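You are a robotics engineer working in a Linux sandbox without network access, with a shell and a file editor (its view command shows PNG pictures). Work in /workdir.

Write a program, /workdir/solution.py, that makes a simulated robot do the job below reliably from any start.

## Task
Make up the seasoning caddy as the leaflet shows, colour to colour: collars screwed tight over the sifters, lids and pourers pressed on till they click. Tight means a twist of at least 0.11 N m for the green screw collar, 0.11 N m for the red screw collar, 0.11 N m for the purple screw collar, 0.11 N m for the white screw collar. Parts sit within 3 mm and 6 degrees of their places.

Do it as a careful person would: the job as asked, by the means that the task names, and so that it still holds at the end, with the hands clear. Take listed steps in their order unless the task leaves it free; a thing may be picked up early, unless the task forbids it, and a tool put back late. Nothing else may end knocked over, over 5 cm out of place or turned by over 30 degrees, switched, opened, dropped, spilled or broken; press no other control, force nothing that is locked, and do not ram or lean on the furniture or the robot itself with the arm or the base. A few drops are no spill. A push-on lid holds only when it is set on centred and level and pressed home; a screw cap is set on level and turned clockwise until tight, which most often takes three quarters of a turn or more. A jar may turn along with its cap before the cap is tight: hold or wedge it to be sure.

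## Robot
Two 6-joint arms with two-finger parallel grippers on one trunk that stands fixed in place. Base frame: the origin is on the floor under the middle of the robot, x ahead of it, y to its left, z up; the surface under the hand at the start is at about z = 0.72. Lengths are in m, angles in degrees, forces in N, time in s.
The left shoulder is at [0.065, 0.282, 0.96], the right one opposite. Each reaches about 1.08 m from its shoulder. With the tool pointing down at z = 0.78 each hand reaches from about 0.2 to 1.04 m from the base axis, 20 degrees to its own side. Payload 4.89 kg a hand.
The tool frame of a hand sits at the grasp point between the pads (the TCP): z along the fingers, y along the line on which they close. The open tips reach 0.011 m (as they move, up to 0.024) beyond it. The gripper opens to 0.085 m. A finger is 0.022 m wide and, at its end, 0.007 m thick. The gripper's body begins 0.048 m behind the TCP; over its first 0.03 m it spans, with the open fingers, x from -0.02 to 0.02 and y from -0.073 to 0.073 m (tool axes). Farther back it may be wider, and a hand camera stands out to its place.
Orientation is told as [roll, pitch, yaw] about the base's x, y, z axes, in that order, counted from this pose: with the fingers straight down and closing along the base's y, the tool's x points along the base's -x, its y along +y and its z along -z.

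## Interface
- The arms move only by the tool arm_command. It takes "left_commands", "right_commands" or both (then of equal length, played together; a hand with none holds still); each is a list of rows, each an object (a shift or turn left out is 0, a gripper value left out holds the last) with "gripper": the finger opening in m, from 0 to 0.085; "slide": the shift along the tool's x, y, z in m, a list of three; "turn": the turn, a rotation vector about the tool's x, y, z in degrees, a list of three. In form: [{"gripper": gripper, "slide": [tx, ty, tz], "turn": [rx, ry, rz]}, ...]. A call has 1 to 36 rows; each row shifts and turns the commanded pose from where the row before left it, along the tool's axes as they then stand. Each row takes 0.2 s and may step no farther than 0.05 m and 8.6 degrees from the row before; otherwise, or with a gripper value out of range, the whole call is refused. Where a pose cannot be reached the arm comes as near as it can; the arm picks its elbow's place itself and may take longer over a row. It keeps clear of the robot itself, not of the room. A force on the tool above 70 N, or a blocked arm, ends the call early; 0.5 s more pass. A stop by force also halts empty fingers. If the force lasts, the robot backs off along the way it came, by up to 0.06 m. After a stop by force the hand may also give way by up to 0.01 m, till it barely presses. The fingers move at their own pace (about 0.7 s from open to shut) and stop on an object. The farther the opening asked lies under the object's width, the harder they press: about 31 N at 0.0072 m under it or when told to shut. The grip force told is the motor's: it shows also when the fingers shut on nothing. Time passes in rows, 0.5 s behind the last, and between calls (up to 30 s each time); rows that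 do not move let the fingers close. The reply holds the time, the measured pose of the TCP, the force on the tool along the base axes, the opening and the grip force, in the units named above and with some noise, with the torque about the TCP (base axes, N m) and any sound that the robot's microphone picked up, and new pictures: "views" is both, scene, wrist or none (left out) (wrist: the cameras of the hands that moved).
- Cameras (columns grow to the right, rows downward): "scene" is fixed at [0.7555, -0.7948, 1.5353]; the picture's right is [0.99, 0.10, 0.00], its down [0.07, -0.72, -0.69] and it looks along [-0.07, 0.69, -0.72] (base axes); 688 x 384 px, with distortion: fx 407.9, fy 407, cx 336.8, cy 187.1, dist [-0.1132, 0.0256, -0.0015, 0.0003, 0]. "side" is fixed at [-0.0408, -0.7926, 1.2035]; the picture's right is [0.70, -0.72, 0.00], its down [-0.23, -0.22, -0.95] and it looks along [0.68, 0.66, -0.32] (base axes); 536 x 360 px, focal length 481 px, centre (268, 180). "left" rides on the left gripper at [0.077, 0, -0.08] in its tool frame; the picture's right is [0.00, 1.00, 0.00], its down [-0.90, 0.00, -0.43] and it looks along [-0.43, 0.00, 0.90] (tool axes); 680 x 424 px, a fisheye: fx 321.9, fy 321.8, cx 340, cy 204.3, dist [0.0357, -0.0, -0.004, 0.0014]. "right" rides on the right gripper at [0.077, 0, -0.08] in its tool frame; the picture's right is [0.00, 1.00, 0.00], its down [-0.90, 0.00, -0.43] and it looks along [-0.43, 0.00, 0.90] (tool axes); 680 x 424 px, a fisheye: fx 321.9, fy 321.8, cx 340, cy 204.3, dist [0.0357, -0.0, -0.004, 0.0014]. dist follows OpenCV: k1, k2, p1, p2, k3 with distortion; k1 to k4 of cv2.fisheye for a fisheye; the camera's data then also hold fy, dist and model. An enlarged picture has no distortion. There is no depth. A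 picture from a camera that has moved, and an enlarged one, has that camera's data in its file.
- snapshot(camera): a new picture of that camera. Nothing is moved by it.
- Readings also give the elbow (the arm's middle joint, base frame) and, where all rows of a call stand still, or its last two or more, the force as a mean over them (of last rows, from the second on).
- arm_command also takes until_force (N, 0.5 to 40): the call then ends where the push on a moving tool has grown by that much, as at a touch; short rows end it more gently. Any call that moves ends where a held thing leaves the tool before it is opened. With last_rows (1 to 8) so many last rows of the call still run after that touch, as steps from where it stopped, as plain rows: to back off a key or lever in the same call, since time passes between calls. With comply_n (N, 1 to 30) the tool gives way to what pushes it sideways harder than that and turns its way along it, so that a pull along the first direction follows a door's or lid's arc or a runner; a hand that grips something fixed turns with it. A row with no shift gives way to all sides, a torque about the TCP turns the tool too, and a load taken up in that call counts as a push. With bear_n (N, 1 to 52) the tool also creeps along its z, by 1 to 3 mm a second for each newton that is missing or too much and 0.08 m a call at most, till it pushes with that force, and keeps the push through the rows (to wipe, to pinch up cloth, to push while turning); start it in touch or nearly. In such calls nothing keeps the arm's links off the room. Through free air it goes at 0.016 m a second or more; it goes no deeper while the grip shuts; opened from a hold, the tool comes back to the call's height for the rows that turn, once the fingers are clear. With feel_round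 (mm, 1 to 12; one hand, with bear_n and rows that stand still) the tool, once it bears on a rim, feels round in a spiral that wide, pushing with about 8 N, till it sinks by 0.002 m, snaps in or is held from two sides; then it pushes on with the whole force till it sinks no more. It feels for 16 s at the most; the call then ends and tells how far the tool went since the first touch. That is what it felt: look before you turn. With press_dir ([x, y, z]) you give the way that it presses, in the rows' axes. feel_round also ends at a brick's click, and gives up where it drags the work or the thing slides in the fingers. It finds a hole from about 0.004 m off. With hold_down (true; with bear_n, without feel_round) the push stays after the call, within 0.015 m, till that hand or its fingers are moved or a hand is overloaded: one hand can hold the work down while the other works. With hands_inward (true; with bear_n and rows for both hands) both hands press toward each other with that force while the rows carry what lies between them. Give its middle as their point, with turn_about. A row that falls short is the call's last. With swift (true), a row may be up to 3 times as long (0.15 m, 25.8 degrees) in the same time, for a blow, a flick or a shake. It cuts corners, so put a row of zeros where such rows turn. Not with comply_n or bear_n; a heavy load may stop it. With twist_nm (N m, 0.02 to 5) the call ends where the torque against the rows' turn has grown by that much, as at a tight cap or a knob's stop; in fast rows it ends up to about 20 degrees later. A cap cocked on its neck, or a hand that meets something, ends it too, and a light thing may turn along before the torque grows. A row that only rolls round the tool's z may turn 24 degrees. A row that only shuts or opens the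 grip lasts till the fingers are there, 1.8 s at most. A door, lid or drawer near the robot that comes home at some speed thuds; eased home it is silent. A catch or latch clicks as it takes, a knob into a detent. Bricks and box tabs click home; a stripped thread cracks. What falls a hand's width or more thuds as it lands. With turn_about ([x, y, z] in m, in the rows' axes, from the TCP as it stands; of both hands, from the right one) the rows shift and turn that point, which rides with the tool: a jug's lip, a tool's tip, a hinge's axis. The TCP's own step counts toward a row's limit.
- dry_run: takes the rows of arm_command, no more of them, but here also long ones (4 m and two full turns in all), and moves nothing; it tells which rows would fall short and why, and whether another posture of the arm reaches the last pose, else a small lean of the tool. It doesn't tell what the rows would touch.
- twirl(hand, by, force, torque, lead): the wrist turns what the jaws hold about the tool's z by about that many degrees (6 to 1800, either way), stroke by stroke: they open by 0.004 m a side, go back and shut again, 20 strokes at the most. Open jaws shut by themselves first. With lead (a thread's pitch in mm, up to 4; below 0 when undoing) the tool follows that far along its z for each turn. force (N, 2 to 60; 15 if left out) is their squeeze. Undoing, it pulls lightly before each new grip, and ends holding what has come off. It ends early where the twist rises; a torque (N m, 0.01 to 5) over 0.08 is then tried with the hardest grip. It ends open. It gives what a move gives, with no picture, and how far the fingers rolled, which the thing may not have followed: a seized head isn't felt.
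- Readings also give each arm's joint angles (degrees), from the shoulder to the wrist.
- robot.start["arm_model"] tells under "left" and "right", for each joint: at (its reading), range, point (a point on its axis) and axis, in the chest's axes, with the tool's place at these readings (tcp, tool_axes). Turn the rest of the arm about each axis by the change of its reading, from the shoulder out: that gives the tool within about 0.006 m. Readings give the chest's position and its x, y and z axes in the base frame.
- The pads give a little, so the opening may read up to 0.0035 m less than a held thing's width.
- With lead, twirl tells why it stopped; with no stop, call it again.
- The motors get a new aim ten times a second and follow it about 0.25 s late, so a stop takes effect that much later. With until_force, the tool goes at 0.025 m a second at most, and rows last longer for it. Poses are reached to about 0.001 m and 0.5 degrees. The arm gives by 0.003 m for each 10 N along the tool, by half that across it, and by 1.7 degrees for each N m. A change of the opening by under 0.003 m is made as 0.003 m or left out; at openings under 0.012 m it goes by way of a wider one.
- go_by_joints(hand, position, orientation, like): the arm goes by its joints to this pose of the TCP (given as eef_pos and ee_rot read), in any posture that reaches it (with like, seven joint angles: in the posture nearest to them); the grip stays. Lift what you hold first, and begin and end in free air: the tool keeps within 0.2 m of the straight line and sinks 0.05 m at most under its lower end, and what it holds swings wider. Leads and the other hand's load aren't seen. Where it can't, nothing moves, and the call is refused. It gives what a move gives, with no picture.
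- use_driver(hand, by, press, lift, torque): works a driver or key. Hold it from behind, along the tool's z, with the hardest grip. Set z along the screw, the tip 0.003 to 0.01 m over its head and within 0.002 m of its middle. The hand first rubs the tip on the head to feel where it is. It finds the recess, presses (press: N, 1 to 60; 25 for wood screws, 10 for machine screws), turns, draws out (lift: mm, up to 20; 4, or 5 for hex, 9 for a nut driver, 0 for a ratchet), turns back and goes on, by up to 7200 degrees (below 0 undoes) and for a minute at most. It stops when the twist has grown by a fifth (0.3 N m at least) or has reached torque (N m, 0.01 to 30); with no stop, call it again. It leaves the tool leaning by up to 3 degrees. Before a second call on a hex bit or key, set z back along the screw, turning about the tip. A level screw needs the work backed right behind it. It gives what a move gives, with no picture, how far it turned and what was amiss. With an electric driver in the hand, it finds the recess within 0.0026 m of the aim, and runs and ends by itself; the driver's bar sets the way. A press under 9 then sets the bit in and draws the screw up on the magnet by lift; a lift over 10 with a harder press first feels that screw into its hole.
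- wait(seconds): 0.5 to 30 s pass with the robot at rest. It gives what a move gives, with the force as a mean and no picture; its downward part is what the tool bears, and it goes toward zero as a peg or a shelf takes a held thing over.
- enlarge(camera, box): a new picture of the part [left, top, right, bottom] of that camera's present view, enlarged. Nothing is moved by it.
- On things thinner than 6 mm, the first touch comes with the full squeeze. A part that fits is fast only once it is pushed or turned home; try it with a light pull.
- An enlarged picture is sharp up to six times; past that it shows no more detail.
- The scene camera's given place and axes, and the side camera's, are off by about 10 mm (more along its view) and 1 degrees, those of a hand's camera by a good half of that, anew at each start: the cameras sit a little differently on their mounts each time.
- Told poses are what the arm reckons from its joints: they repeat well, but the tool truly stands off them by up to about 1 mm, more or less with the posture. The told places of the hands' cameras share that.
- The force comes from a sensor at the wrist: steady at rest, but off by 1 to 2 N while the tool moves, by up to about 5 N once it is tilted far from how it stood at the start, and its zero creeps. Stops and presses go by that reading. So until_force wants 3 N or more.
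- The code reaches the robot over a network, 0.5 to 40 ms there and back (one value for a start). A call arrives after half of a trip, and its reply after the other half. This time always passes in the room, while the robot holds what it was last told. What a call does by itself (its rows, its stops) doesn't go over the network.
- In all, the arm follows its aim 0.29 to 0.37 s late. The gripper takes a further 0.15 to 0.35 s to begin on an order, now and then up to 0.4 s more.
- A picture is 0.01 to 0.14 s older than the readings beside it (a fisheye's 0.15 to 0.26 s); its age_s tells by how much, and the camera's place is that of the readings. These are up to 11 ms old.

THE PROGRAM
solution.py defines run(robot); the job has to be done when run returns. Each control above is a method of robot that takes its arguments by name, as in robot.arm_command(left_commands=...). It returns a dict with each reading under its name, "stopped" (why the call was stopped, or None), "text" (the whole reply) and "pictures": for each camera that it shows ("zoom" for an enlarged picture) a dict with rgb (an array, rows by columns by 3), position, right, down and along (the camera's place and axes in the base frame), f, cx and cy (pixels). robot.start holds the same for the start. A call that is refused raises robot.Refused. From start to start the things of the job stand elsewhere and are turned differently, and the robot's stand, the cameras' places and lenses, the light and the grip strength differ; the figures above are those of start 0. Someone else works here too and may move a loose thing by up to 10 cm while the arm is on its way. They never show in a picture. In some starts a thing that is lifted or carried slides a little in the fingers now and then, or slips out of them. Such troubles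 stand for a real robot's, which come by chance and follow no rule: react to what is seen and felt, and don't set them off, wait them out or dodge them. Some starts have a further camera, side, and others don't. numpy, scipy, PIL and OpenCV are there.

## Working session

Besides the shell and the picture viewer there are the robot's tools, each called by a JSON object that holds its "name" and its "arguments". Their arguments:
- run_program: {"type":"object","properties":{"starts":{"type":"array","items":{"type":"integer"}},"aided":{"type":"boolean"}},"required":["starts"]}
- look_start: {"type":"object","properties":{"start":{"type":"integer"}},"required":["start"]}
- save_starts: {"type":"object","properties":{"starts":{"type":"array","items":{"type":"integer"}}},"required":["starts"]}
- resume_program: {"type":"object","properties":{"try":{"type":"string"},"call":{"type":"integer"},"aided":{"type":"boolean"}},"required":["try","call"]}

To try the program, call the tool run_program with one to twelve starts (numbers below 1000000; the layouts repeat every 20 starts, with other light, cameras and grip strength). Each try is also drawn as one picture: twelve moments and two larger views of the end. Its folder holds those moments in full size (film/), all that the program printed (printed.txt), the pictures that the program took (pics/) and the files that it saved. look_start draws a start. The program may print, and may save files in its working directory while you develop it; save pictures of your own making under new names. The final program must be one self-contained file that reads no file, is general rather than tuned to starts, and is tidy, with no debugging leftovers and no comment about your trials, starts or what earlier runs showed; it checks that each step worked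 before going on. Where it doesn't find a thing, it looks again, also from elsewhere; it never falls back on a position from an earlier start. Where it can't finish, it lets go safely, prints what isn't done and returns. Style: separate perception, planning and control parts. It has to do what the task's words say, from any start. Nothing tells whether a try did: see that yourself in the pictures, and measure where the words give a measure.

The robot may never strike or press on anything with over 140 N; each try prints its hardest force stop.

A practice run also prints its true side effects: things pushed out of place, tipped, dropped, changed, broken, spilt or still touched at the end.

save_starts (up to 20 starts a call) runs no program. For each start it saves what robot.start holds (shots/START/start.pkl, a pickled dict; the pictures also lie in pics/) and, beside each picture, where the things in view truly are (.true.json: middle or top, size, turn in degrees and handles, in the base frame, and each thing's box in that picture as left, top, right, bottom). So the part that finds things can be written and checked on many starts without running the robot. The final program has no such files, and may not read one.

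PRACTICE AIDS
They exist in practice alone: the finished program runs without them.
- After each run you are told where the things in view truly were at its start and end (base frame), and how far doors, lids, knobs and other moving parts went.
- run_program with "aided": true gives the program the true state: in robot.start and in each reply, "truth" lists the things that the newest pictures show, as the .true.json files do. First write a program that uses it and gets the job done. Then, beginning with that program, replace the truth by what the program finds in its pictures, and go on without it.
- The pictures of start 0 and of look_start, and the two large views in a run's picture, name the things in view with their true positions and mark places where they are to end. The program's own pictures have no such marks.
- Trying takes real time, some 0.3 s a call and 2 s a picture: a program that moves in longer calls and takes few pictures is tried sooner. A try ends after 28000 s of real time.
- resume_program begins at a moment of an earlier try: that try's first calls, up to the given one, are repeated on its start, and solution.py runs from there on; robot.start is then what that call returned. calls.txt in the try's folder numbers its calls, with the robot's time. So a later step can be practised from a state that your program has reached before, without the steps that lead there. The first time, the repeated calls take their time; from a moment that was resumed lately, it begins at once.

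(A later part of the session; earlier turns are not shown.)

{"name": "run_program", "arguments": {"starts": [44,45,46,47,48,49,50,51,52,53,54,55]}}

```text
start 44: the program ran to its end; ended at 933 s after 646 calls; force stops 0; side effects: none; picture: runs/027_start44/film.png
truly, at the start (base frame, m): oak caddy middle [0.516, -0.091, 0.739], turned -88.0 degrees; oregano jar middle [0.367, -0.385, 0.763], turned 124.0 degrees; steel sifter middle [0.244, 0.109, 0.725], turned 8.0 degrees; chilli jar middle [0.749, -0.368, 0.763], turned 72.0 degrees; steel sifter middle [0.566, 0.1, 0.725], turned 82.0 degrees; garlic jar middle [0.301, -0.279, 0.763], turned 86.0 degrees; steel sifter middle [0.352, 0.046, 0.725], turned 124.0 degrees; parmesan jar middle [0.504, -0.362, 0.763], turned -58.0 degrees; steel sifter middle [0.447, 0.1, 0.725], turned -10.0 degrees; oil cruet middle [0.601, -0.391, 0.783], turned -107.0 degrees; vinegar cruet middle [0.321, -0.158, 0.783], turned -138.0 degrees; green screw collar middle [0.349, 0.165, 0.731], turned -159.0 degrees; green shaker lid middle [0.636, 0.158, 0.725], turned 0.0 degrees; red screw collar middle [0.444, 0.195, 0.731], turned 82.0 degrees; red shaker lid middle [0.604, 0.234, 0.725], turned -44.0 degrees; purple screw collar middle [0.835, 0.186, 0.731], turned 48.0 degrees
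truly, at the end (base frame, m): oak caddy middle [0.516, -0.091, 0.739], turned -88.0 degrees; oregano jar middle [0.472, -0.01, 0.773], turned 92.0 degrees; steel sifter middle [0.476, -0.174, 0.813], turned -36.0 degrees; chilli jar middle [0.477, -0.174, 0.773], turned -88.0 degrees; steel sifter middle [0.472, -0.01, 0.813], turned 83.0 degrees; garlic jar middle [0.553, -0.008, 0.773], turned -178.0 degrees; steel sifter middle [0.56, -0.172, 0.813], turned 77.0 degrees; parmesan jar middle [0.56, -0.172, 0.773], turned -88.0 degrees; steel sifter middle [0.553, -0.008, 0.813], turned -24.0 degrees; oil cruet middle [0.601, -0.391, 0.783], turned -107.0 degrees; vinegar cruet middle [0.321, -0.158, 0.783], turned -138.0 degrees; green screw collar middle [0.349, 0.165, 0.731], turned -159.0 degrees; green shaker lid middle [0.636, 0.158, 0.725], turned 0.0 degrees; red screw collar middle [0.444, 0.195, 0.731], turned 82.0 degrees; red shaker lid middle [0.604, 0.234, 0.725], turned -44.0 degrees; purple screw collar middle [0.835, 0.186, 0.731], turned 48.0 degrees
Trying again: the right arm was stopped: stopped in row 7 (right hand): the held thing left the tool; the commanded pose is now the measured one.
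Trying again: the purple collar is not where it was.
Trying again: the purple collar is not where it was.
Trying again: the purple collar is not where it was.
Trying again: the purple collar is not where it was.
Trying again: the purple collar is not where it was.
Trying again: the purple collar is not where it was.
Trying again: the purple collar is not where it was.
Trying again: the purple collar is not where it was.
Giving up: every attempt at the purple place's collar has failed.
Not done: collar (purple), collar (red), collar (green), lid (white), lid (purple), lid (red), lid (green), cruet (brown), cruet (yellow), pourer (brown), pourer (yellow).

start 45: the program ran to its end; ended at 1800 s after 1127 calls; force stops 0; side effects: none; picture: runs/027_start45/film.png
truly, at the start (base frame, m): oak caddy middle [0.679, -0.126, 0.739], turned -85.0 degrees; oregano jar middle [0.483, -0.177, 0.763], turned 13.0 degrees; steel sifter middle [0.746, 0.102, 0.725], turned 55.0 degrees; chilli jar middle [0.513, -0.331, 0.763], turned -80.0 degrees; steel sifter middle [0.612, 0.254, 0.725], turned -139.0 degrees; garlic jar middle [0.825, -0.166, 0.763], turned -102.0 degrees; steel sifter middle [0.929, 0.207, 0.725], turned -110.0 degrees; parmesan jar middle [0.527, -0.09, 0.763], turned 60.0 degrees; steel sifter middle [0.86, 0.216, 0.725], turned 108.0 degrees; oil cruet middle [0.632, -0.347, 0.783], turned 51.0 degrees; vinegar cruet middle [0.81, -0.351, 0.783], turned -156.0 degrees; green screw collar middle [0.779, 0.236, 0.731], turned -51.0 degrees; green shaker lid middle [0.676, 0.293, 0.725], turned 90.0 degrees; red screw collar middle [0.515, 0.133, 0.731], turned -69.0 degrees; red shaker lid middle [0.678, 0.082, 0.725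], turned -76.0 degrees; purple screw collar middle [0.822, 0.028, 0.731], turned 2.0 degrees
truly, at the end (base frame, m): oak caddy middle [0.68, -0.125, 0.739], turned -87.0 degrees; oregano jar middle [0.634, -0.045, 0.773], turned 3.0 degrees; steel sifter middle [0.725, -0.205, 0.813], turned 44.0 degrees; chilli jar middle [0.642, -0.21, 0.773], turned -86.0 degrees; steel sifter middle [0.716, -0.041, 0.813], turned -152.0 degrees; garlic jar middle [0.716, -0.041, 0.773], turned -87.0 degrees; steel sifter middle [0.642, -0.21, 0.813], turned -106.0 degrees; parmesan jar middle [0.725, -0.205, 0.773], turned 4.0 degrees; steel sifter middle [0.634, -0.045, 0.813], turned -76.0 degrees; oil cruet middle [0.638, -0.127, 0.793], turned 3.0 degrees; vinegar cruet middle [0.72, -0.125, 0.793], turned -88.0 degrees; green screw collar middle [0.634, -0.045, 0.817], turned -152.0 degrees; green shaker lid middle [0.634, -0.045, 0.827], turned 46.0 degrees; red screw collar middle [0.642, -0.21, 0.817], turned -157.0 degrees; red shaker lid middle [0.642, -0.21, 0.827], turned -103.0 degrees; purple screw collar middle [0.716, -0.041, 0.817], turned -89.0 degrees
Trying again: the left arm was stopped: stopped in row 5 (left hand): the held thing left the tool; the commanded pose is now the measured one.
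Trying again: the right arm was stopped: stopped in row 33 (right hand): the held thing left the tool; the commanded pose is now the measured one.
Trying again: the right arm was stopped: stopped in row 7 (right hand): the held thing left the tool; the commanded pose is now the measured one.
The caddy is made up.

start 46: the program ran to its end; ended at 1639 s after 971 calls; force stops 0; side effects: none; picture: runs/027_start46/film.png
truly, at the start (base frame, m): oak caddy middle [0.612, -0.044, 0.739], turned -89.0 degrees; oregano jar middle [0.43, -0.236, 0.763], turned -88.0 degrees; steel sifter middle [0.682, 0.212, 0.725], turned -87.0 degrees; chilli jar middle [0.756, -0.171, 0.763], turned 98.0 degrees; steel sifter middle [0.933, 0.296, 0.725], turned -36.0 degrees; garlic jar middle [0.635, -0.269, 0.763], turned -25.0 degrees; steel sifter middle [0.616, 0.219, 0.725], turned 100.0 degrees; parmesan jar middle [0.441, -0.106, 0.763], turned -5.0 degrees; steel sifter middle [0.712, 0.273, 0.725], turned -70.0 degrees; oil cruet middle [0.506, -0.364, 0.783], turned -57.0 degrees; vinegar cruet middle [0.763, -0.365, 0.783], turned 173.0 degrees; green screw collar middle [0.383, 0.16, 0.731], turned 73.0 degrees; green shaker lid middle [0.494, 0.167, 0.725], turned 84.0 degrees; red screw collar middle [0.615, 0.138, 0.731], turned 103.0 degrees; red shaker lid middle [0.53, 0.264, 0.725], turned 145.0 degrees; purple screw collar middle [0.758, -0.051, 0.731], turned 33.0 degrees
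truly, at the end (base frame, m): oak caddy middle [0.612, -0.044, 0.739], turned -90.0 degrees; oregano jar middle [0.571, 0.038, 0.773], turned -90.0 degrees; steel sifter middle [0.652, 0.039, 0.813], turned -102.0 degrees; chilli jar middle [0.571, -0.126, 0.773], turned 90.0 degrees; steel sifter middle [0.57, 0.038, 0.813], turned -66.0 degrees; garlic jar middle [0.653, 0.039, 0.773], turned 0.0 degrees; steel sifter middle [0.654, -0.125, 0.813], turned 86.0 degrees; parmesan jar middle [0.654, -0.125, 0.773], turned 0.0 degrees; steel sifter middle [0.571, -0.126, 0.813], turned -116.0 degrees; oil cruet middle [0.57, -0.044, 0.793], turned -90.0 degrees; vinegar cruet middle [0.653, -0.044, 0.793], turned -90.0 degrees; green screw collar middle [0.571, 0.038, 0.817], turned 58.0 degrees; green shaker lid middle [0.571, 0.038, 0.828], turned 70.0 degrees; red screw collar middle [0.571, -0.126, 0.817], turned 133.0 degrees; red shaker lid middle [0.571, -0.126, 0.827], turned 115.0 degrees; purple screw collar middle [0.653, 0.039, 0.817], turned 2.0 degrees
Trying again: the green jar did not go into its place.
The caddy is made up.

start 47: the program ran to its end; ended at 1461 s after 934 calls; force stops 0; side effects: none; picture: runs/027_start47/film.png
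truly, at the start (base frame, m): oak caddy middle [0.442, -0.205, 0.739], turned -21.0 degrees; oregano jar middle [0.657, -0.33, 0.763], turned 86.0 degrees; steel sifter middle [0.794, 0.093, 0.725], turned -178.0 degrees; chilli jar middle [0.454, -0.54, 0.763], turned 13.0 degrees; steel sifter middle [0.849, 0.117, 0.725], turned -178.0 degrees; garlic jar middle [0.395, -0.418, 0.763], turned 146.0 degrees; steel sifter middle [0.564, 0.047, 0.725], turned 52.0 degrees; parmesan jar middle [0.523, -0.45, 0.763], turned -102.0 degrees; steel sifter middle [0.656, 0.083, 0.725], turned -99.0 degrees; oil cruet middle [0.754, -0.505, 0.783], turned -22.0 degrees; vinegar cruet middle [0.711, -0.41, 0.783], turned -102.0 degrees; green screw collar middle [0.681, -0.085, 0.731], turned 161.0 degrees; green shaker lid middle [0.462, -0.009, 0.725], turned -18.0 degrees; red screw collar middle [0.506, 0.118, 0.731], turned -79.0 degrees; red shaker lid middle [0.397, 0.067, 0.725], turned 15.0 degrees; purple screw collar middle [0.378, -0.031, 0.731], turned 96.0 degrees
truly, at the end (base frame, m): oak caddy middle [0.442, -0.205, 0.739], turned -22.0 degrees; oregano jar middle [0.35, -0.213, 0.773], turned 158.0 degrees; steel sifter middle [0.502, -0.273, 0.813], turned 115.0 degrees; chilli jar middle [0.503, -0.273, 0.773], turned 68.0 degrees; steel sifter middle [0.35, -0.213, 0.813], turned 160.0 degrees; garlic jar middle [0.38, -0.136, 0.773], turned -113.0 degrees; steel sifter middle [0.533, -0.196, 0.813], turned 29.0 degrees; parmesan jar middle [0.533, -0.196, 0.773], turned -23.0 degrees; steel sifter middle [0.38, -0.136, 0.813], turned -108.0 degrees; oil cruet middle [0.426, -0.243, 0.793], turned 68.0 degrees; vinegar cruet middle [0.457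, -0.166, 0.793], turned -111.0 degrees; green screw collar middle [0.35, -0.213, 0.817], turned 170.0 degrees; green shaker lid middle [0.35, -0.213, 0.828], turned -25.0 degrees; red screw collar middle [0.502, -0.273, 0.817], turned -164.0 degrees; red shaker lid middle [0.502, -0.273, 0.827], turned -22.0 degrees; purple screw collar middle [0.38, -0.136, 0.817], turned 25.0 degrees
Trying again: the right arm was stopped: stopped in row 6 (right hand): the held thing left the tool; the commanded pose is now the measured one.
Trying again: the right arm was stopped: stopped in row 2 (right hand): the held thing left the tool; the commanded pose is now the measured one.
The caddy is made up.

start 48: the program ran to its end; ended at 1499 s after 938 calls; force stops 0; side effects: none; picture: runs/027_start48/film.png
truly, at the start (base frame, m): oak caddy middle [0.565, -0.05, 0.739], turned -90.0 degrees; oregano jar middle [0.397, -0.042, 0.763], turned -158.0 degrees; steel sifter middle [0.277, 0.071, 0.725], turned 159.0 degrees; chilli jar middle [0.718, -0.329, 0.763], turned -144.0 degrees; steel sifter middle [0.795, 0.232, 0.725], turned -105.0 degrees; garlic jar middle [0.384, -0.136, 0.763], turned -31.0 degrees; steel sifter middle [0.692, 0.283, 0.725], turned -148.0 degrees; parmesan jar middle [0.483, -0.301, 0.763], turned -98.0 degrees; steel sifter middle [0.576, 0.211, 0.725], turned 5.0 degrees; oil cruet middle [0.656, -0.247, 0.783], turned 34.0 degrees; vinegar cruet middle [0.561, -0.329, 0.783], turned 41.0 degrees; green screw collar middle [0.343, 0.296, 0.731], turned 54.0 degrees; green shaker lid middle [0.717, 0.067, 0.725], turned -53.0 degrees; red screw collar middle [0.594, 0.283, 0.731], turned -164.0 degrees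; red shaker lid middle [0.404, 0.066, 0.725], turned 26.0 degrees; purple screw collar middle [0.727, 0.136, 0.731], turned 90.0 degrees
truly, at the end (base frame, m): oak caddy middle [0.565, -0.05, 0.739], turned -91.0 degrees; oregano jar middle [0.525, 0.033, 0.773], turned 178.0 degrees; steel sifter middle [0.607, 0.031, 0.813], turned 144.0 degrees; chilli jar middle [0.522, -0.131, 0.773], turned 179.0 degrees; steel sifter middle [0.522, -0.131, 0.813], turned -165.0 degrees; garlic jar middle [0.607, 0.031, 0.773], turned -91.0 degrees; steel sifter middle [0.525, 0.032, 0.813], turned 165.0 degrees; parmesan jar middle [0.605, -0.133, 0.773], turned -91.0 degrees; steel sifter middle [0.605, -0.132, 0.813], turned -9.0 degrees; oil cruet middle [0.525, -0.049, 0.793], turned -1.0 degrees; vinegar cruet middle [0.606, -0.052, 0.793], turned 89.0 degrees; green screw collar middle [0.525, 0.033, 0.817], turned 21.0 degrees; green shaker lid middle [0.525, 0.033, 0.828], turned -54.0 degrees; red screw collar middle [0.522, -0.131, 0.817], turned 93.0 degrees; red shaker lid middle [0.522, -0.131, 0.827], turned -4.0 degrees; purple screw collar middle [0.607, 0.031, 0.817], turned 109.0 degrees
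The caddy is made up.

start 49: the program ran to its end; ended at 1732 s after 1099 calls; force stops 0; side effects: none; picture: runs/027_start49/film.png
truly, at the start (base frame, m): oak caddy middle [0.526, -0.056, 0.739], turned -87.0 degrees; oregano jar middle [0.316, -0.047, 0.763], turned -4.0 degrees; steel sifter middle [0.558, 0.219, 0.725], turned -120.0 degrees; chilli jar middle [0.334, -0.37, 0.763], turned 70.0 degrees; steel sifter middle [0.778, 0.281, 0.725], turned -120.0 degrees; garlic jar middle [0.482, -0.322, 0.763], turned 173.0 degrees; steel sifter middle [0.481, 0.306, 0.725], turned -77.0 degrees; parmesan jar middle [0.538, -0.248, 0.763], turned -2.0 degrees; steel sifter middle [0.693, 0.247, 0.725], turned -170.0 degrees; oil cruet middle [0.556, -0.367, 0.783], turned 99.0 degrees; vinegar cruet middle [0.618, -0.264, 0.783], turned -123.0 degrees; green screw collar middle [0.437, 0.222, 0.731], turned 113.0 degrees; green shaker lid middle [0.33, 0.179, 0.725], turned 102.0 degrees; red screw collar middle [0.521, 0.141, 0.731], turned -135.0 degrees; red shaker lid middle [0.639, 0.152, 0.725], turned 158.0 degrees; purple screw collar middle [0.676, -0.007, 0.731], turned -156.0 degrees
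truly, at the end (base frame, m): oak caddy middle [0.526, -0.056, 0.739], turned -88.0 degrees; oregano jar middle [0.482, 0.025, 0.773], turned -88.0 degrees; steel sifter middle [0.57, -0.136, 0.813], turned -135.0 degrees; chilli jar middle [0.487, -0.139, 0.773], turned 92.0 degrees; steel sifter middle [0.482, 0.024, 0.813], turned -166.0 degrees; garlic jar middle [0.564, 0.027, 0.773], turned -178.0 degrees; steel sifter middle [0.565, 0.027, 0.813], turned -91.0 degrees; parmesan jar middle [0.569, -0.136, 0.773], turned 2.0 degrees; steel sifter middle [0.487, -0.139, 0.813], turned 133.0 degrees; oil cruet middle [0.485, -0.057, 0.793], turned 92.0 degrees; vinegar cruet middle [0.567, -0.055, 0.793], turned -88.0 degrees; green screw collar middle [0.482, 0.025, 0.817], turned 36.0 degrees; green shaker lid middle [0.482, 0.025, 0.827], turned 88.0 degrees; red screw collar middle [0.487, -0.139, 0.817], turned 146.0 degrees; red shaker lid middle [0.487, -0.139, 0.827], turned 141.0 degrees; purple screw collar middle [0.564, 0.027, 0.817], turned 142.0 degrees
Trying again: the right arm was stopped: stopped in row 6 (right hand): the held thing left the tool; the commanded pose is now the measured one.
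The caddy is made up.

start 50: the program ran to its end; ended at 1560 s after 1017 calls; force stops 0; side effects: none; picture: runs/027_start50/film.png
truly, at the start (base frame, m): oak caddy middle [0.515, -0.1, 0.739], turned -90.0 degrees; oregano jar middle [0.448, -0.381, 0.763], turned -43.0 degrees; steel sifter middle [0.596, 0.233, 0.725], turned 94.0 degrees; chilli jar middle [0.48, -0.294, 0.763], turned -11.0 degrees; steel sifter middle [0.246, 0.164, 0.725], turned 158.0 degrees; garlic jar middle [0.652, -0.333, 0.763], turned 110.0 degrees; steel sifter middle [0.335, 0.151, 0.725], turned -65.0 degrees; parmesan jar middle [0.266, -0.222, 0.763], turned 1.0 degrees; steel sifter middle [0.666, 0.198, 0.725], turned 179.0 degrees; oil cruet middle [0.636, -0.416, 0.783], turned 167.0 degrees; vinegar cruet middle [0.668, -0.048, 0.783], turned -127.0 degrees; green screw collar middle [0.681, 0.121, 0.731], turned 85.0 degrees; green shaker lid middle [0.575, 0.126, 0.725], turned 117.0 degrees; red screw collar middle [0.47, 0.253, 0.731], turned 0.0 degrees; red shaker lid middle [0.37, -0.048, 0.725], turned -48.0 degrees; purple screw collar middle [0.752, 0.218, 0.731], turned 16.0 degrees
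truly, at the end (base frame, m): oak caddy middle [0.49, -0.116, 0.739], turned -91.0 degrees; oregano jar middle [0.45, -0.034, 0.773], turned -92.0 degrees; steel sifter middle [0.448, -0.198, 0.813], turned 79.0 degrees; chilli jar middle [0.448, -0.198, 0.773], turned -91.0 degrees; steel sifter middle [0.529, -0.2, 0.813], turned 111.0 degrees; garlic jar middle [0.532, -0.035, 0.773], turned -3.0 degrees; steel sifter middle [0.531, -0.034, 0.813], turned -82.0 degrees; parmesan jar middle [0.53, -0.199, 0.773], turned 0.0 degrees; steel sifter middle [0.449, -0.034, 0.813], turned 177.0 degrees; oil cruet middle [0.449, -0.116, 0.793], turned 179.0 degrees; vinegar cruet middle [0.531, -0.117, 0.793], turned -91.0 degrees; green screw collar middle [0.45, -0.034, 0.817], turned 97.0 degrees; green shaker lid middle [0.45, -0.034, 0.827], turned 116.0 degrees; red screw collar middle [0.448, -0.198, 0.817], turned -23.0 degrees; red shaker lid middle [0.448, -0.198, 0.828], turned 161.0 degrees; purple screw collar middle [0.532, -0.035, 0.817], turned -110.0 degrees
The caddy is made up.

start 51: the program ran to its end; ended at 1893 s after 1282 calls; force stops 0; side effects: none; picture: runs/027_start51/film.png
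truly, at the start (base frame, m): oak caddy middle [0.518, -0.105, 0.739], turned -92.0 degrees; oregano jar middle [0.53, -0.29, 0.763], turned -87.0 degrees; steel sifter middle [0.287, 0.051, 0.725], turned -108.0 degrees; chilli jar middle [0.491, -0.384, 0.763], turned -55.0 degrees; steel sifter middle [0.354, -0.057, 0.725], turned -140.0 degrees; garlic jar middle [0.288, -0.277, 0.763], turned 130.0 degrees; steel sifter middle [0.344, 0.255, 0.725], turned -81.0 degrees; parmesan jar middle [0.376, -0.365, 0.763], turned 152.0 degrees; steel sifter middle [0.744, 0.172, 0.725], turned -54.0 degrees; oil cruet middle [0.598, -0.393, 0.783], turned 143.0 degrees; vinegar cruet middle [0.662, -0.264, 0.783], turned -49.0 degrees; green screw collar middle [0.631, 0.196, 0.731], turned 65.0 degrees; green shaker lid middle [0.529, 0.147, 0.725], turned -113.0 degrees; red screw collar middle [0.425, 0.221, 0.731], turned -51.0 degrees; red shaker lid middle [0.666, -0.126, 0.725], turned -119.0 degrees; purple screw collar middle [0.532, 0.247, 0.731], turned -80.0 degrees
truly, at the end (base frame, m): oak caddy middle [0.518, -0.105, 0.739], turned -93.0 degrees; oregano jar middle [0.481, -0.021, 0.773], turned -95.0 degrees; steel sifter middle [0.556, -0.189, 0.813], turned -141.0 degrees; chilli jar middle [0.473, -0.185, 0.773], turned -92.0 degrees; steel sifter middle [0.562, -0.024, 0.813], turned -143.0 degrees; garlic jar middle [0.563, -0.024, 0.773], turned 87.0 degrees; steel sifter middle [0.473, -0.185, 0.813], turned -116.0 degrees; parmesan jar middle [0.555, -0.189, 0.773], turned 177.0 degrees; steel sifter middle [0.481, -0.021, 0.813], turned -138.0 degrees; oil cruet middle [0.477, -0.103, 0.793], turned 177.0 degrees; vinegar cruet middle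 [0.56, -0.107, 0.793], turned -3.0 degrees; green screw collar middle [0.481, -0.021, 0.817], turned -5.0 degrees; green shaker lid middle [0.481, -0.021, 0.827], turned -116.0 degrees; red screw collar middle [0.473, -0.185, 0.817], turned -150.0 degrees; red shaker lid middle [0.473, -0.185, 0.827], turned -91.0 degrees; purple screw collar middle [0.563, -0.024, 0.817], turned -165.0 degrees
Trying again: the sifter is not where it was.
Trying again: the left arm was stopped: stopped in row 4 (left hand): the held thing left the tool; the commanded pose is now the measured one.
Trying again: the brown pourer cannot be brought within reach.
Trying again: the brown pourer cannot be brought within reach.
The caddy is made up.

start 52: the program ran to its end; ended at 1735 s after 1080 calls; force stops 0; side effects: none; picture: runs/027_start52/film.png
truly, at the start (base frame, m): oak caddy middle [0.615, -0.15, 0.739], turned -90.0 degrees; oregano jar middle [0.761, -0.306, 0.763], turned 135.0 degrees; steel sifter middle [0.755, -0.032, 0.725], turned -167.0 degrees; chilli jar middle [0.369, -0.308, 0.763], turned 57.0 degrees; steel sifter middle [0.634, 0.129, 0.725], turned 65.0 degrees; garlic jar middle [0.721, -0.438, 0.763], turned 141.0 degrees; steel sifter middle [0.519, 0.187, 0.725], turned -42.0 degrees; parmesan jar middle [0.483, -0.452, 0.763], turned -106.0 degrees; steel sifter middle [0.818, 0.111, 0.725], turned 16.0 degrees; oil cruet middle [0.823, -0.447, 0.783], turned -179.0 degrees; vinegar cruet middle [0.647, -0.342, 0.783], turned 45.0 degrees; green screw collar middle [0.741, 0.135, 0.731], turned -119.0 degrees; green shaker lid middle [0.642, 0.208, 0.725], turned -44.0 degrees; red screw collar middle [0.388,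 0.115, 0.731], turned -101.0 degrees; red shaker lid middle [0.533, 0.078, 0.725], turned 90.0 degrees; purple screw collar middle [0.341, -0.02, 0.731], turned 58.0 degrees
truly, at the end (base frame, m): oak caddy middle [0.615, -0.15, 0.739], turned -91.0 degrees; oregano jar middle [0.575, -0.067, 0.773], turned 179.0 degrees; steel sifter middle [0.573, -0.231, 0.813], turned -155.0 degrees; chilli jar middle [0.573, -0.231, 0.773], turned -3.0 degrees; steel sifter middle [0.655, -0.232, 0.813], turned 35.0 degrees; garlic jar middle [0.657, -0.068, 0.773], turned 89.0 degrees; steel sifter middle [0.576, -0.067, 0.813], turned -73.0 degrees; parmesan jar middle [0.655, -0.232, 0.773], turned -90.0 degrees; steel sifter middle [0.657, -0.068, 0.813], turned -29.0 degrees; oil cruet middle [0.575, -0.149, 0.793], turned 179.0 degrees; vinegar cruet middle [0.656, -0.15, 0.793], turned 90.0 degrees; green screw collar middle [0.575, -0.067, 0.817], turned 156.0 degrees; green shaker lid middle [0.575, -0.067, 0.827], turned -60.0 degrees; red screw collar middle [0.573, -0.231, 0.817], turned -149.0 degrees; red shaker lid middle [0.573, -0.231, 0.828], turned 60.0 degrees; purple screw collar middle [0.657, -0.068, 0.817], turned 27.0 degrees
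Trying again: the right arm was stopped: stopped in row 3 (right hand): the held thing left the tool; the commanded pose is now the measured one.
Trying again: the right arm was stopped: stopped in row 7 (right hand): the held thing left the tool; the commanded pose is now the measured one.
Trying again: the sifter is not where it was.
Trying again: the left arm was stopped: stopped in row 10 (left hand): the held thing left the tool; the commanded pose is now the measured one.
The caddy is made up.

start 53: the program ran to its end; ended at 1682 s after 1024 calls; force stops 0; side effects: none; picture: runs/027_start53/film.png
truly, at the start (base frame, m): oak caddy middle [0.665, -0.15, 0.739], turned -90.0 degrees; oregano jar middle [0.552, -0.352, 0.763], turned -164.0 degrees; steel sifter middle [0.7, 0.02, 0.725], turned 169.0 degrees; chilli jar middle [0.801, -0.295, 0.763], turned 77.0 degrees; steel sifter middle [0.439, -0.054, 0.725], turned 121.0 degrees; garlic jar middle [0.527, -0.441, 0.763], turned -157.0 degrees; steel sifter middle [0.802, 0.06, 0.725], turned -107.0 degrees; parmesan jar middle [0.526, -0.141, 0.763], turned 60.0 degrees; steel sifter middle [0.894, 0.105, 0.725], turned 28.0 degrees; oil cruet middle [0.941, -0.421, 0.783], turned 71.0 degrees; vinegar cruet middle [0.657, -0.359, 0.783], turned -132.0 degrees; green screw collar middle [0.741, 0.197, 0.731], turned 100.0 degrees; green shaker lid middle [0.827, 0.131, 0.725], turned 15.0 degrees; red screw collar middle [0.54, 0.175, 0.731], turned -64.0 degrees; red shaker lid middle [0.799, -0.013, 0.725], turned -104.0 degrees; purple screw collar middle [0.917, 0.188, 0.731], turned -28.0 degrees
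truly, at the end (base frame, m): oak caddy middle [0.665, -0.15, 0.739], turned -91.0 degrees; oregano jar middle [0.625, -0.067, 0.773], turned 180.0 degrees; steel sifter middle [0.624, -0.231, 0.813], turned -86.0 degrees; chilli jar middle [0.623, -0.231, 0.773], turned 90.0 degrees; steel sifter middle [0.705, -0.232, 0.813], turned 92.0 degrees; garlic jar middle [0.707, -0.068, 0.773], turned 178.0 degrees; steel sifter middle [0.706, -0.067, 0.813], turned -110.0 degrees; parmesan jar middle [0.705, -0.232, 0.773], turned 0.0 degrees; steel sifter middle [0.625, -0.068, 0.813], turned 73.0 degrees; oil cruet middle [0.624, -0.149, 0.793], turned -1.0 degrees; vinegar cruet middle [0.706, -0.151, 0.793], turned -90.0 degrees; green screw collar middle [0.625, -0.067, 0.817], turned 57.0 degrees; green shaker lid middle [0.625, -0.067, 0.828], turned -30.0 degrees; red screw collar middle [0.623, -0.231, 0.817], turned -97.0 degrees; red shaker lid middle [0.623, -0.231, 0.828], turned -89.0 degrees; purple screw collar middle [0.707, -0.068, 0.817], turned -127.0 degrees
Trying again: the white jar is not where it was.
The caddy is made up.

start 54: the program ran to its end; ended at 1701 s after 1051 calls; force stops 0; side effects: none; picture: runs/027_start54/film.png
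truly, at the start (base frame, m): oak caddy middle [0.486, -0.199, 0.739], turned -174.0 degrees; oregano jar middle [0.664, -0.356, 0.763], turned -37.0 degrees; steel sifter middle [0.387, -0.034, 0.725], turned 34.0 degrees; chilli jar middle [0.734, -0.491, 0.763], turned 156.0 degrees; steel sifter middle [0.781, 0.109, 0.725], turned -154.0 degrees; garlic jar middle [0.558, -0.42, 0.763], turned -6.0 degrees; steel sifter middle [0.667, 0.181, 0.725], turned 79.0 degrees; parmesan jar middle [0.336, -0.355, 0.763], turned -33.0 degrees; steel sifter middle [0.387, 0.127, 0.725], turned -9.0 degrees; oil cruet middle [0.641, -0.47, 0.783], turned 90.0 degrees; vinegar cruet middle [0.394, -0.491, 0.783], turned -159.0 degrees; green screw collar middle [0.645, 0.104, 0.731], turned 70.0 degrees; green shaker lid middle [0.6, 0.191, 0.725], turned -167.0 degrees; red screw collar middle [0.563, 0.094, 0.731], turned 55.0 degrees; red shaker lid middle [0.834, 0.18, 0.725], turned 59.0 degrees; purple screw collar middle [0.52, 0.173, 0.731], turned 165.0 degrees
truly, at the end (base frame, m): oak caddy middle [0.486, -0.199, 0.739], turned -175.0 degrees; oregano jar middle [0.563, -0.149, 0.773], turned 94.0 degrees; steel sifter middle [0.408, -0.248, 0.813], turned 9.0 degrees; chilli jar middle [0.4, -0.165, 0.773], turned -85.0 degrees; steel sifter middle [0.563, -0.149, 0.813], turned -164.0 degrees; garlic jar middle [0.571, -0.231, 0.773], turned 6.0 degrees; steel sifter middle [0.4, -0.166, 0.813], turned 69.0 degrees; parmesan jar middle [0.407, -0.248, 0.773], turned 5.0 degrees; steel sifter middle [0.571, -0.231, 0.813], turned -57.0 degrees; oil cruet middle [0.482, -0.158, 0.793], turned -174.0 degrees; vinegar cruet middle [0.49, -0.239, 0.793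], turned -175.0 degrees; green screw collar middle [0.563, -0.149, 0.817], turned -4.0 degrees; green shaker lid middle [0.563, -0.149, 0.827], turned -176.0 degrees; red screw collar middle [0.4, -0.165, 0.817], turned 42.0 degrees; red shaker lid middle [0.4, -0.165, 0.828], turned 5.0 degrees; purple screw collar middle [0.571, -0.231, 0.817], turned 132.0 degrees
Trying again: the right arm was stopped: stopped in row 6 (right hand): the held thing left the tool; the commanded pose is now the measured one.
The caddy is made up.

start 55: the program ran to its end; ended at 1466 s after 899 calls; force stops 0; side effects: none; picture: runs/027_start55/film.png
truly, at the start (base frame, m): oak caddy middle [0.615, -0.25, 0.739], turned -90.0 degrees; oregano jar middle [0.455, -0.375, 0.763], turned -39.0 degrees; steel sifter middle [0.47, -0.094, 0.725], turned -156.0 degrees; chilli jar middle [0.435, -0.503, 0.763], turned -72.0 degrees; steel sifter middle [0.632, -0.065, 0.725], turned 69.0 degrees; garlic jar middle [0.753, -0.568, 0.763], turned 155.0 degrees; steel sifter middle [0.694, 0.044, 0.725], turned 82.0 degrees; parmesan jar middle [0.532, -0.505, 0.763], turned -17.0 degrees; steel sifter middle [0.77, -0.066, 0.725], turned 69.0 degrees; oil cruet middle [0.685, -0.481, 0.783], turned 128.0 degrees; vinegar cruet middle [0.761, -0.388, 0.783], turned -168.0 degrees; green screw collar middle [0.552, -0.054, 0.731], turned -106.0 degrees; green shaker lid middle [0.465, 0.033, 0.725], turned -126.0 degrees; red screw collar middle [0.572, 0.017, 0.731], turned -97.0 degrees; red shaker lid middle [0.704, -0.036, 0.725], turned 77.0 degrees; purple screw collar middle [0.953, 0.024, 0.731], turned 44.0 degrees
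truly, at the end (base frame, m): oak caddy middle [0.614, -0.25, 0.739], turned -92.0 degrees; oregano jar middle [0.575, -0.167, 0.773], turned -95.0 degrees; steel sifter middle [0.575, -0.167, 0.813], turned -176.0 degrees; chilli jar middle [0.571, -0.331, 0.773], turned -91.0 degrees; steel sifter middle [0.653, -0.332, 0.813], turned 143.0 degrees; garlic jar middle [0.657, -0.169, 0.773], turned 179.0 degrees; steel sifter middle [0.657, -0.169, 0.813], turned 82.0 degrees; parmesan jar middle [0.654, -0.332, 0.773], turned -1.0 degrees; steel sifter middle [0.57, -0.331, 0.813], turned 51.0 degrees; oil cruet middle [0.573, -0.249, 0.793], turned 88.0 degrees; vinegar cruet middle [0.655, -0.251, 0.793], turned -92.0 degrees; green screw collar middle [0.575, -0.167, 0.817], turned -176.0 degrees; green shaker lid middle [0.575, -0.167, 0.827], turned -142.0 degrees; red screw collar middle [0.571, -0.331, 0.817], turned 164.0 degrees; red shaker lid middle [0.571, -0.331, 0.827], turned 60.0 degrees; purple screw collar middle [0.657, -0.169, 0.817], turned -168.0 degrees
The caddy is made up.
```

```bash
cd /workdir; export PYTHONPATH=$PYTHONPATH:dev; grep -n -A45 "work_on collar purple" runs/027_start44/trace.txt | head -70 | cut -c1-260
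```

```text
142:# 729.4 work_on collar purple
143-# 736.3 take left purple collar ([834.1, 187.0, 746.3], -30, 'lean', -15)
144- pic 116 table purple collar [836.2, 186.0, 720.0] d [0.3, 0.0] 0.0 q 0.82
145- pic 117 table purple collar [837.4, 185.7, 720.0] d [1.1, -0.3] 0.0 q 0.39
146-# 749.0 recover the purple collar is not where it was collar purple
147-# 749.0 look_round purple collar
148-  loose 11 ['white lid 0.678 0.244 1.08', 'purple collar 0.836 0.186 1.23', 'red collar 0.444 0.196 1.21', 'green collar 0.349 0.166 1.24', 'purple lid 0.365 -0.044 1.64', 'brown pourer(l) 0.602 -0.311 1.01', 'yellow pourer(l) 0.651 -0.035 1.06', 'brown cr
149:# 761.7 work_on collar purple
150-# 761.7 take left purple collar ([834.3, 187.0, 746.3], -30, 'lean', -15)
151- pic 121 table purple collar [836.5, 185.9, 720.0] d [0.4, -0.0] 0.0 q 0.8
152- pic 122 table purple collar [836.9, 185.5, 720.0] d [0.3, -0.4] 0.0 q 0.33
153-# 774.1 recover the purple collar is not where it was collar purple
154-# 774.1 look_round purple collar
155-  loose 11 ['white lid 0.678 0.244 1.05', 'purple collar 0.836 0.186 1.23', 'red collar 0.444 0.196 1.21', 'green collar 0.349 0.166 1.24', 'purple lid 0.365 -0.044 1.64', 'brown pourer(l) 0.602 -0.311 1.01', 'yellow pourer(l) 0.651 -0.035 1.06', 'brown cr
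156:# 786.8 work_on collar purple
157-# 786.8 take left purple collar ([834.1, 187.2, 746.3], -30, 'lean', -15)
158- pic 126 table purple collar [836.6, 185.9, 720.0] d [0.6, -0.2] 0.0 q 0.64
159- pic 127 table purple collar [837.3, 185.5, 720.0] d [0.7, -0.4] 0.0 q 0.31
160-# 799.4 recover the purple collar is not where it was collar purple
161-# 799.4 look_round purple collar
162-  loose 11 ['white lid 0.678 0.244 1.10', 'purple collar 0.836 0.186 1.21', 'red collar 0.444 0.196 1.21', 'green collar 0.349 0.166 1.24', 'purple lid 0.365 -0.044 1.64', 'brown pourer(l) 0.602 -0.311 1.01', 'yellow pourer(l) 0.651 -0.035 1.06', 'brown cr
163:# 812.1 work_on collar purple
164-# 812.1 take left purple collar ([834.2, 187.3, 746.3], -30, 'lean', -15)
165- pic 131 table purple collar [836.6, 185.9, 720.0] d [0.6, -0.3] 0.0 q 0.79
166- pic 132 table purple collar [837.2, 185.5, 720.0] d [0.6, -0.4] 0.0 q 0.34
167-# 824.7 recover the purple collar is not where it was collar purple
168-# 824.7 look_round purple collar
169-  loose 11 ['white lid 0.678 0.244 1.07', 'purple collar 0.836 0.186 1.15', 'red collar 0.444 0.196 1.21', 'green collar 0.349 0.166 1.24', 'purple lid 0.365 -0.044 1.64', 'brown pourer(l) 0.602 -0.311 1.01', 'yellow pourer(l) 0.651 -0.035 1.06', 'brown cr
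170:# 836.3 work_on collar purple
171-# 836.3 take left purple collar ([834.2, 187.3, 746.3], -30, 'lean', -15)
172- pic 136 table purple collar [836.4, 185.8, 720.0] d [0.4, -0.5] 0.0 q 0.77
173- pic 137 table purple collar [837.0, 185.6, 720.0] d [0.7, -0.2] 0.0 q 0.33
174-# 849.0 recover the purple collar is not where it was collar purple
175-# 849.0 look_round purple collar
176-  loose 11 ['white lid 0.679 0.243 1.09', 'purple collar 0.836 0.186 1.24', 'red collar 0.444 0.196 1.21', 'green collar 0.349 0.166 1.24', 'purple lid 0.365 -0.044 1.64', 'brown pourer(l) 0.602 -0.311 1.01', 'yellow pourer(l) 0.651 -0.035 1.06', 'brown cr
177:# 861.8 work_on collar purple
178-# 861.8 take left purple collar ([834.2, 186.9, 746.3], -30, 'lean', -15)
179- pic 141 table purple collar [836.1, 185.9, 720.0] d [0.1, 0.1] 0.0 q 0.82
180- pic 142 table purple collar [836.9, 185.6, 720.0] d [0.7, -0.3] 0.0 q 0.34
181-# 874.1 recover the purple collar is not where it was collar purple
182-# 874.1 look_round purple collar
183-  loose 11 ['white lid 0.678 0.244 1.08', 'purple collar 0.836 0.186 1.25', 'red collar 0.444 0.196 1.21', 'green collar 0.349 0.166 1.24', 'purple lid 0.365 -0.044 1.64', 'brown pourer(l) 0.602 -0.311 1.01', 'yellow pourer(l) 0.651 -0.035 1.06', 'brown cr
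184:# 886.8 work_on collar purple
185-# 886.8 take left purple collar ([834.3, 187.1, 746.3], -30, 'lean', -15)
186- pic 146 table purple collar [836.2, 185.8, 720.0] d [0.1, -0.2] 0.0 q 0.8
187- pic 147 table purple collar [837.1, 185.6, 720.0] d [0.9, -0.2] 0.0 q 0.4
188-# 899.6 recover the purple collar is not where it was collar purple
189-# 899.6 look_round purple collar
190-  loose 11 ['white lid 0.678 0.244 1.13', 'purple collar 0.836 0.186 1.23', 'red collar 0.444 0.196 1.21', 'green collar 0.349 0.166 1.24', 'purple lid 0.365 -0.044 1.64', 'brown pourer(l) 0.602 -0.311 1.01', 'yellow pourer(l) 0.651 -0.035 1.06', 'brown cr
191:# 912.3 work_on collar purple
192-# 912.3 take left purple collar ([834.2, 187.2, 746.3], -30, 'lean', -15)
193- pic 151 table purple collar [836.4, 185.9, 720.0] d [0.4, -0.3] 0.0 q 0.8
194- pic 152 table purple collar [837.1, 185.5, 720.0] d [0.7, -0.4] 0.0 q 0.32
195-# 924.5 withdraw
```

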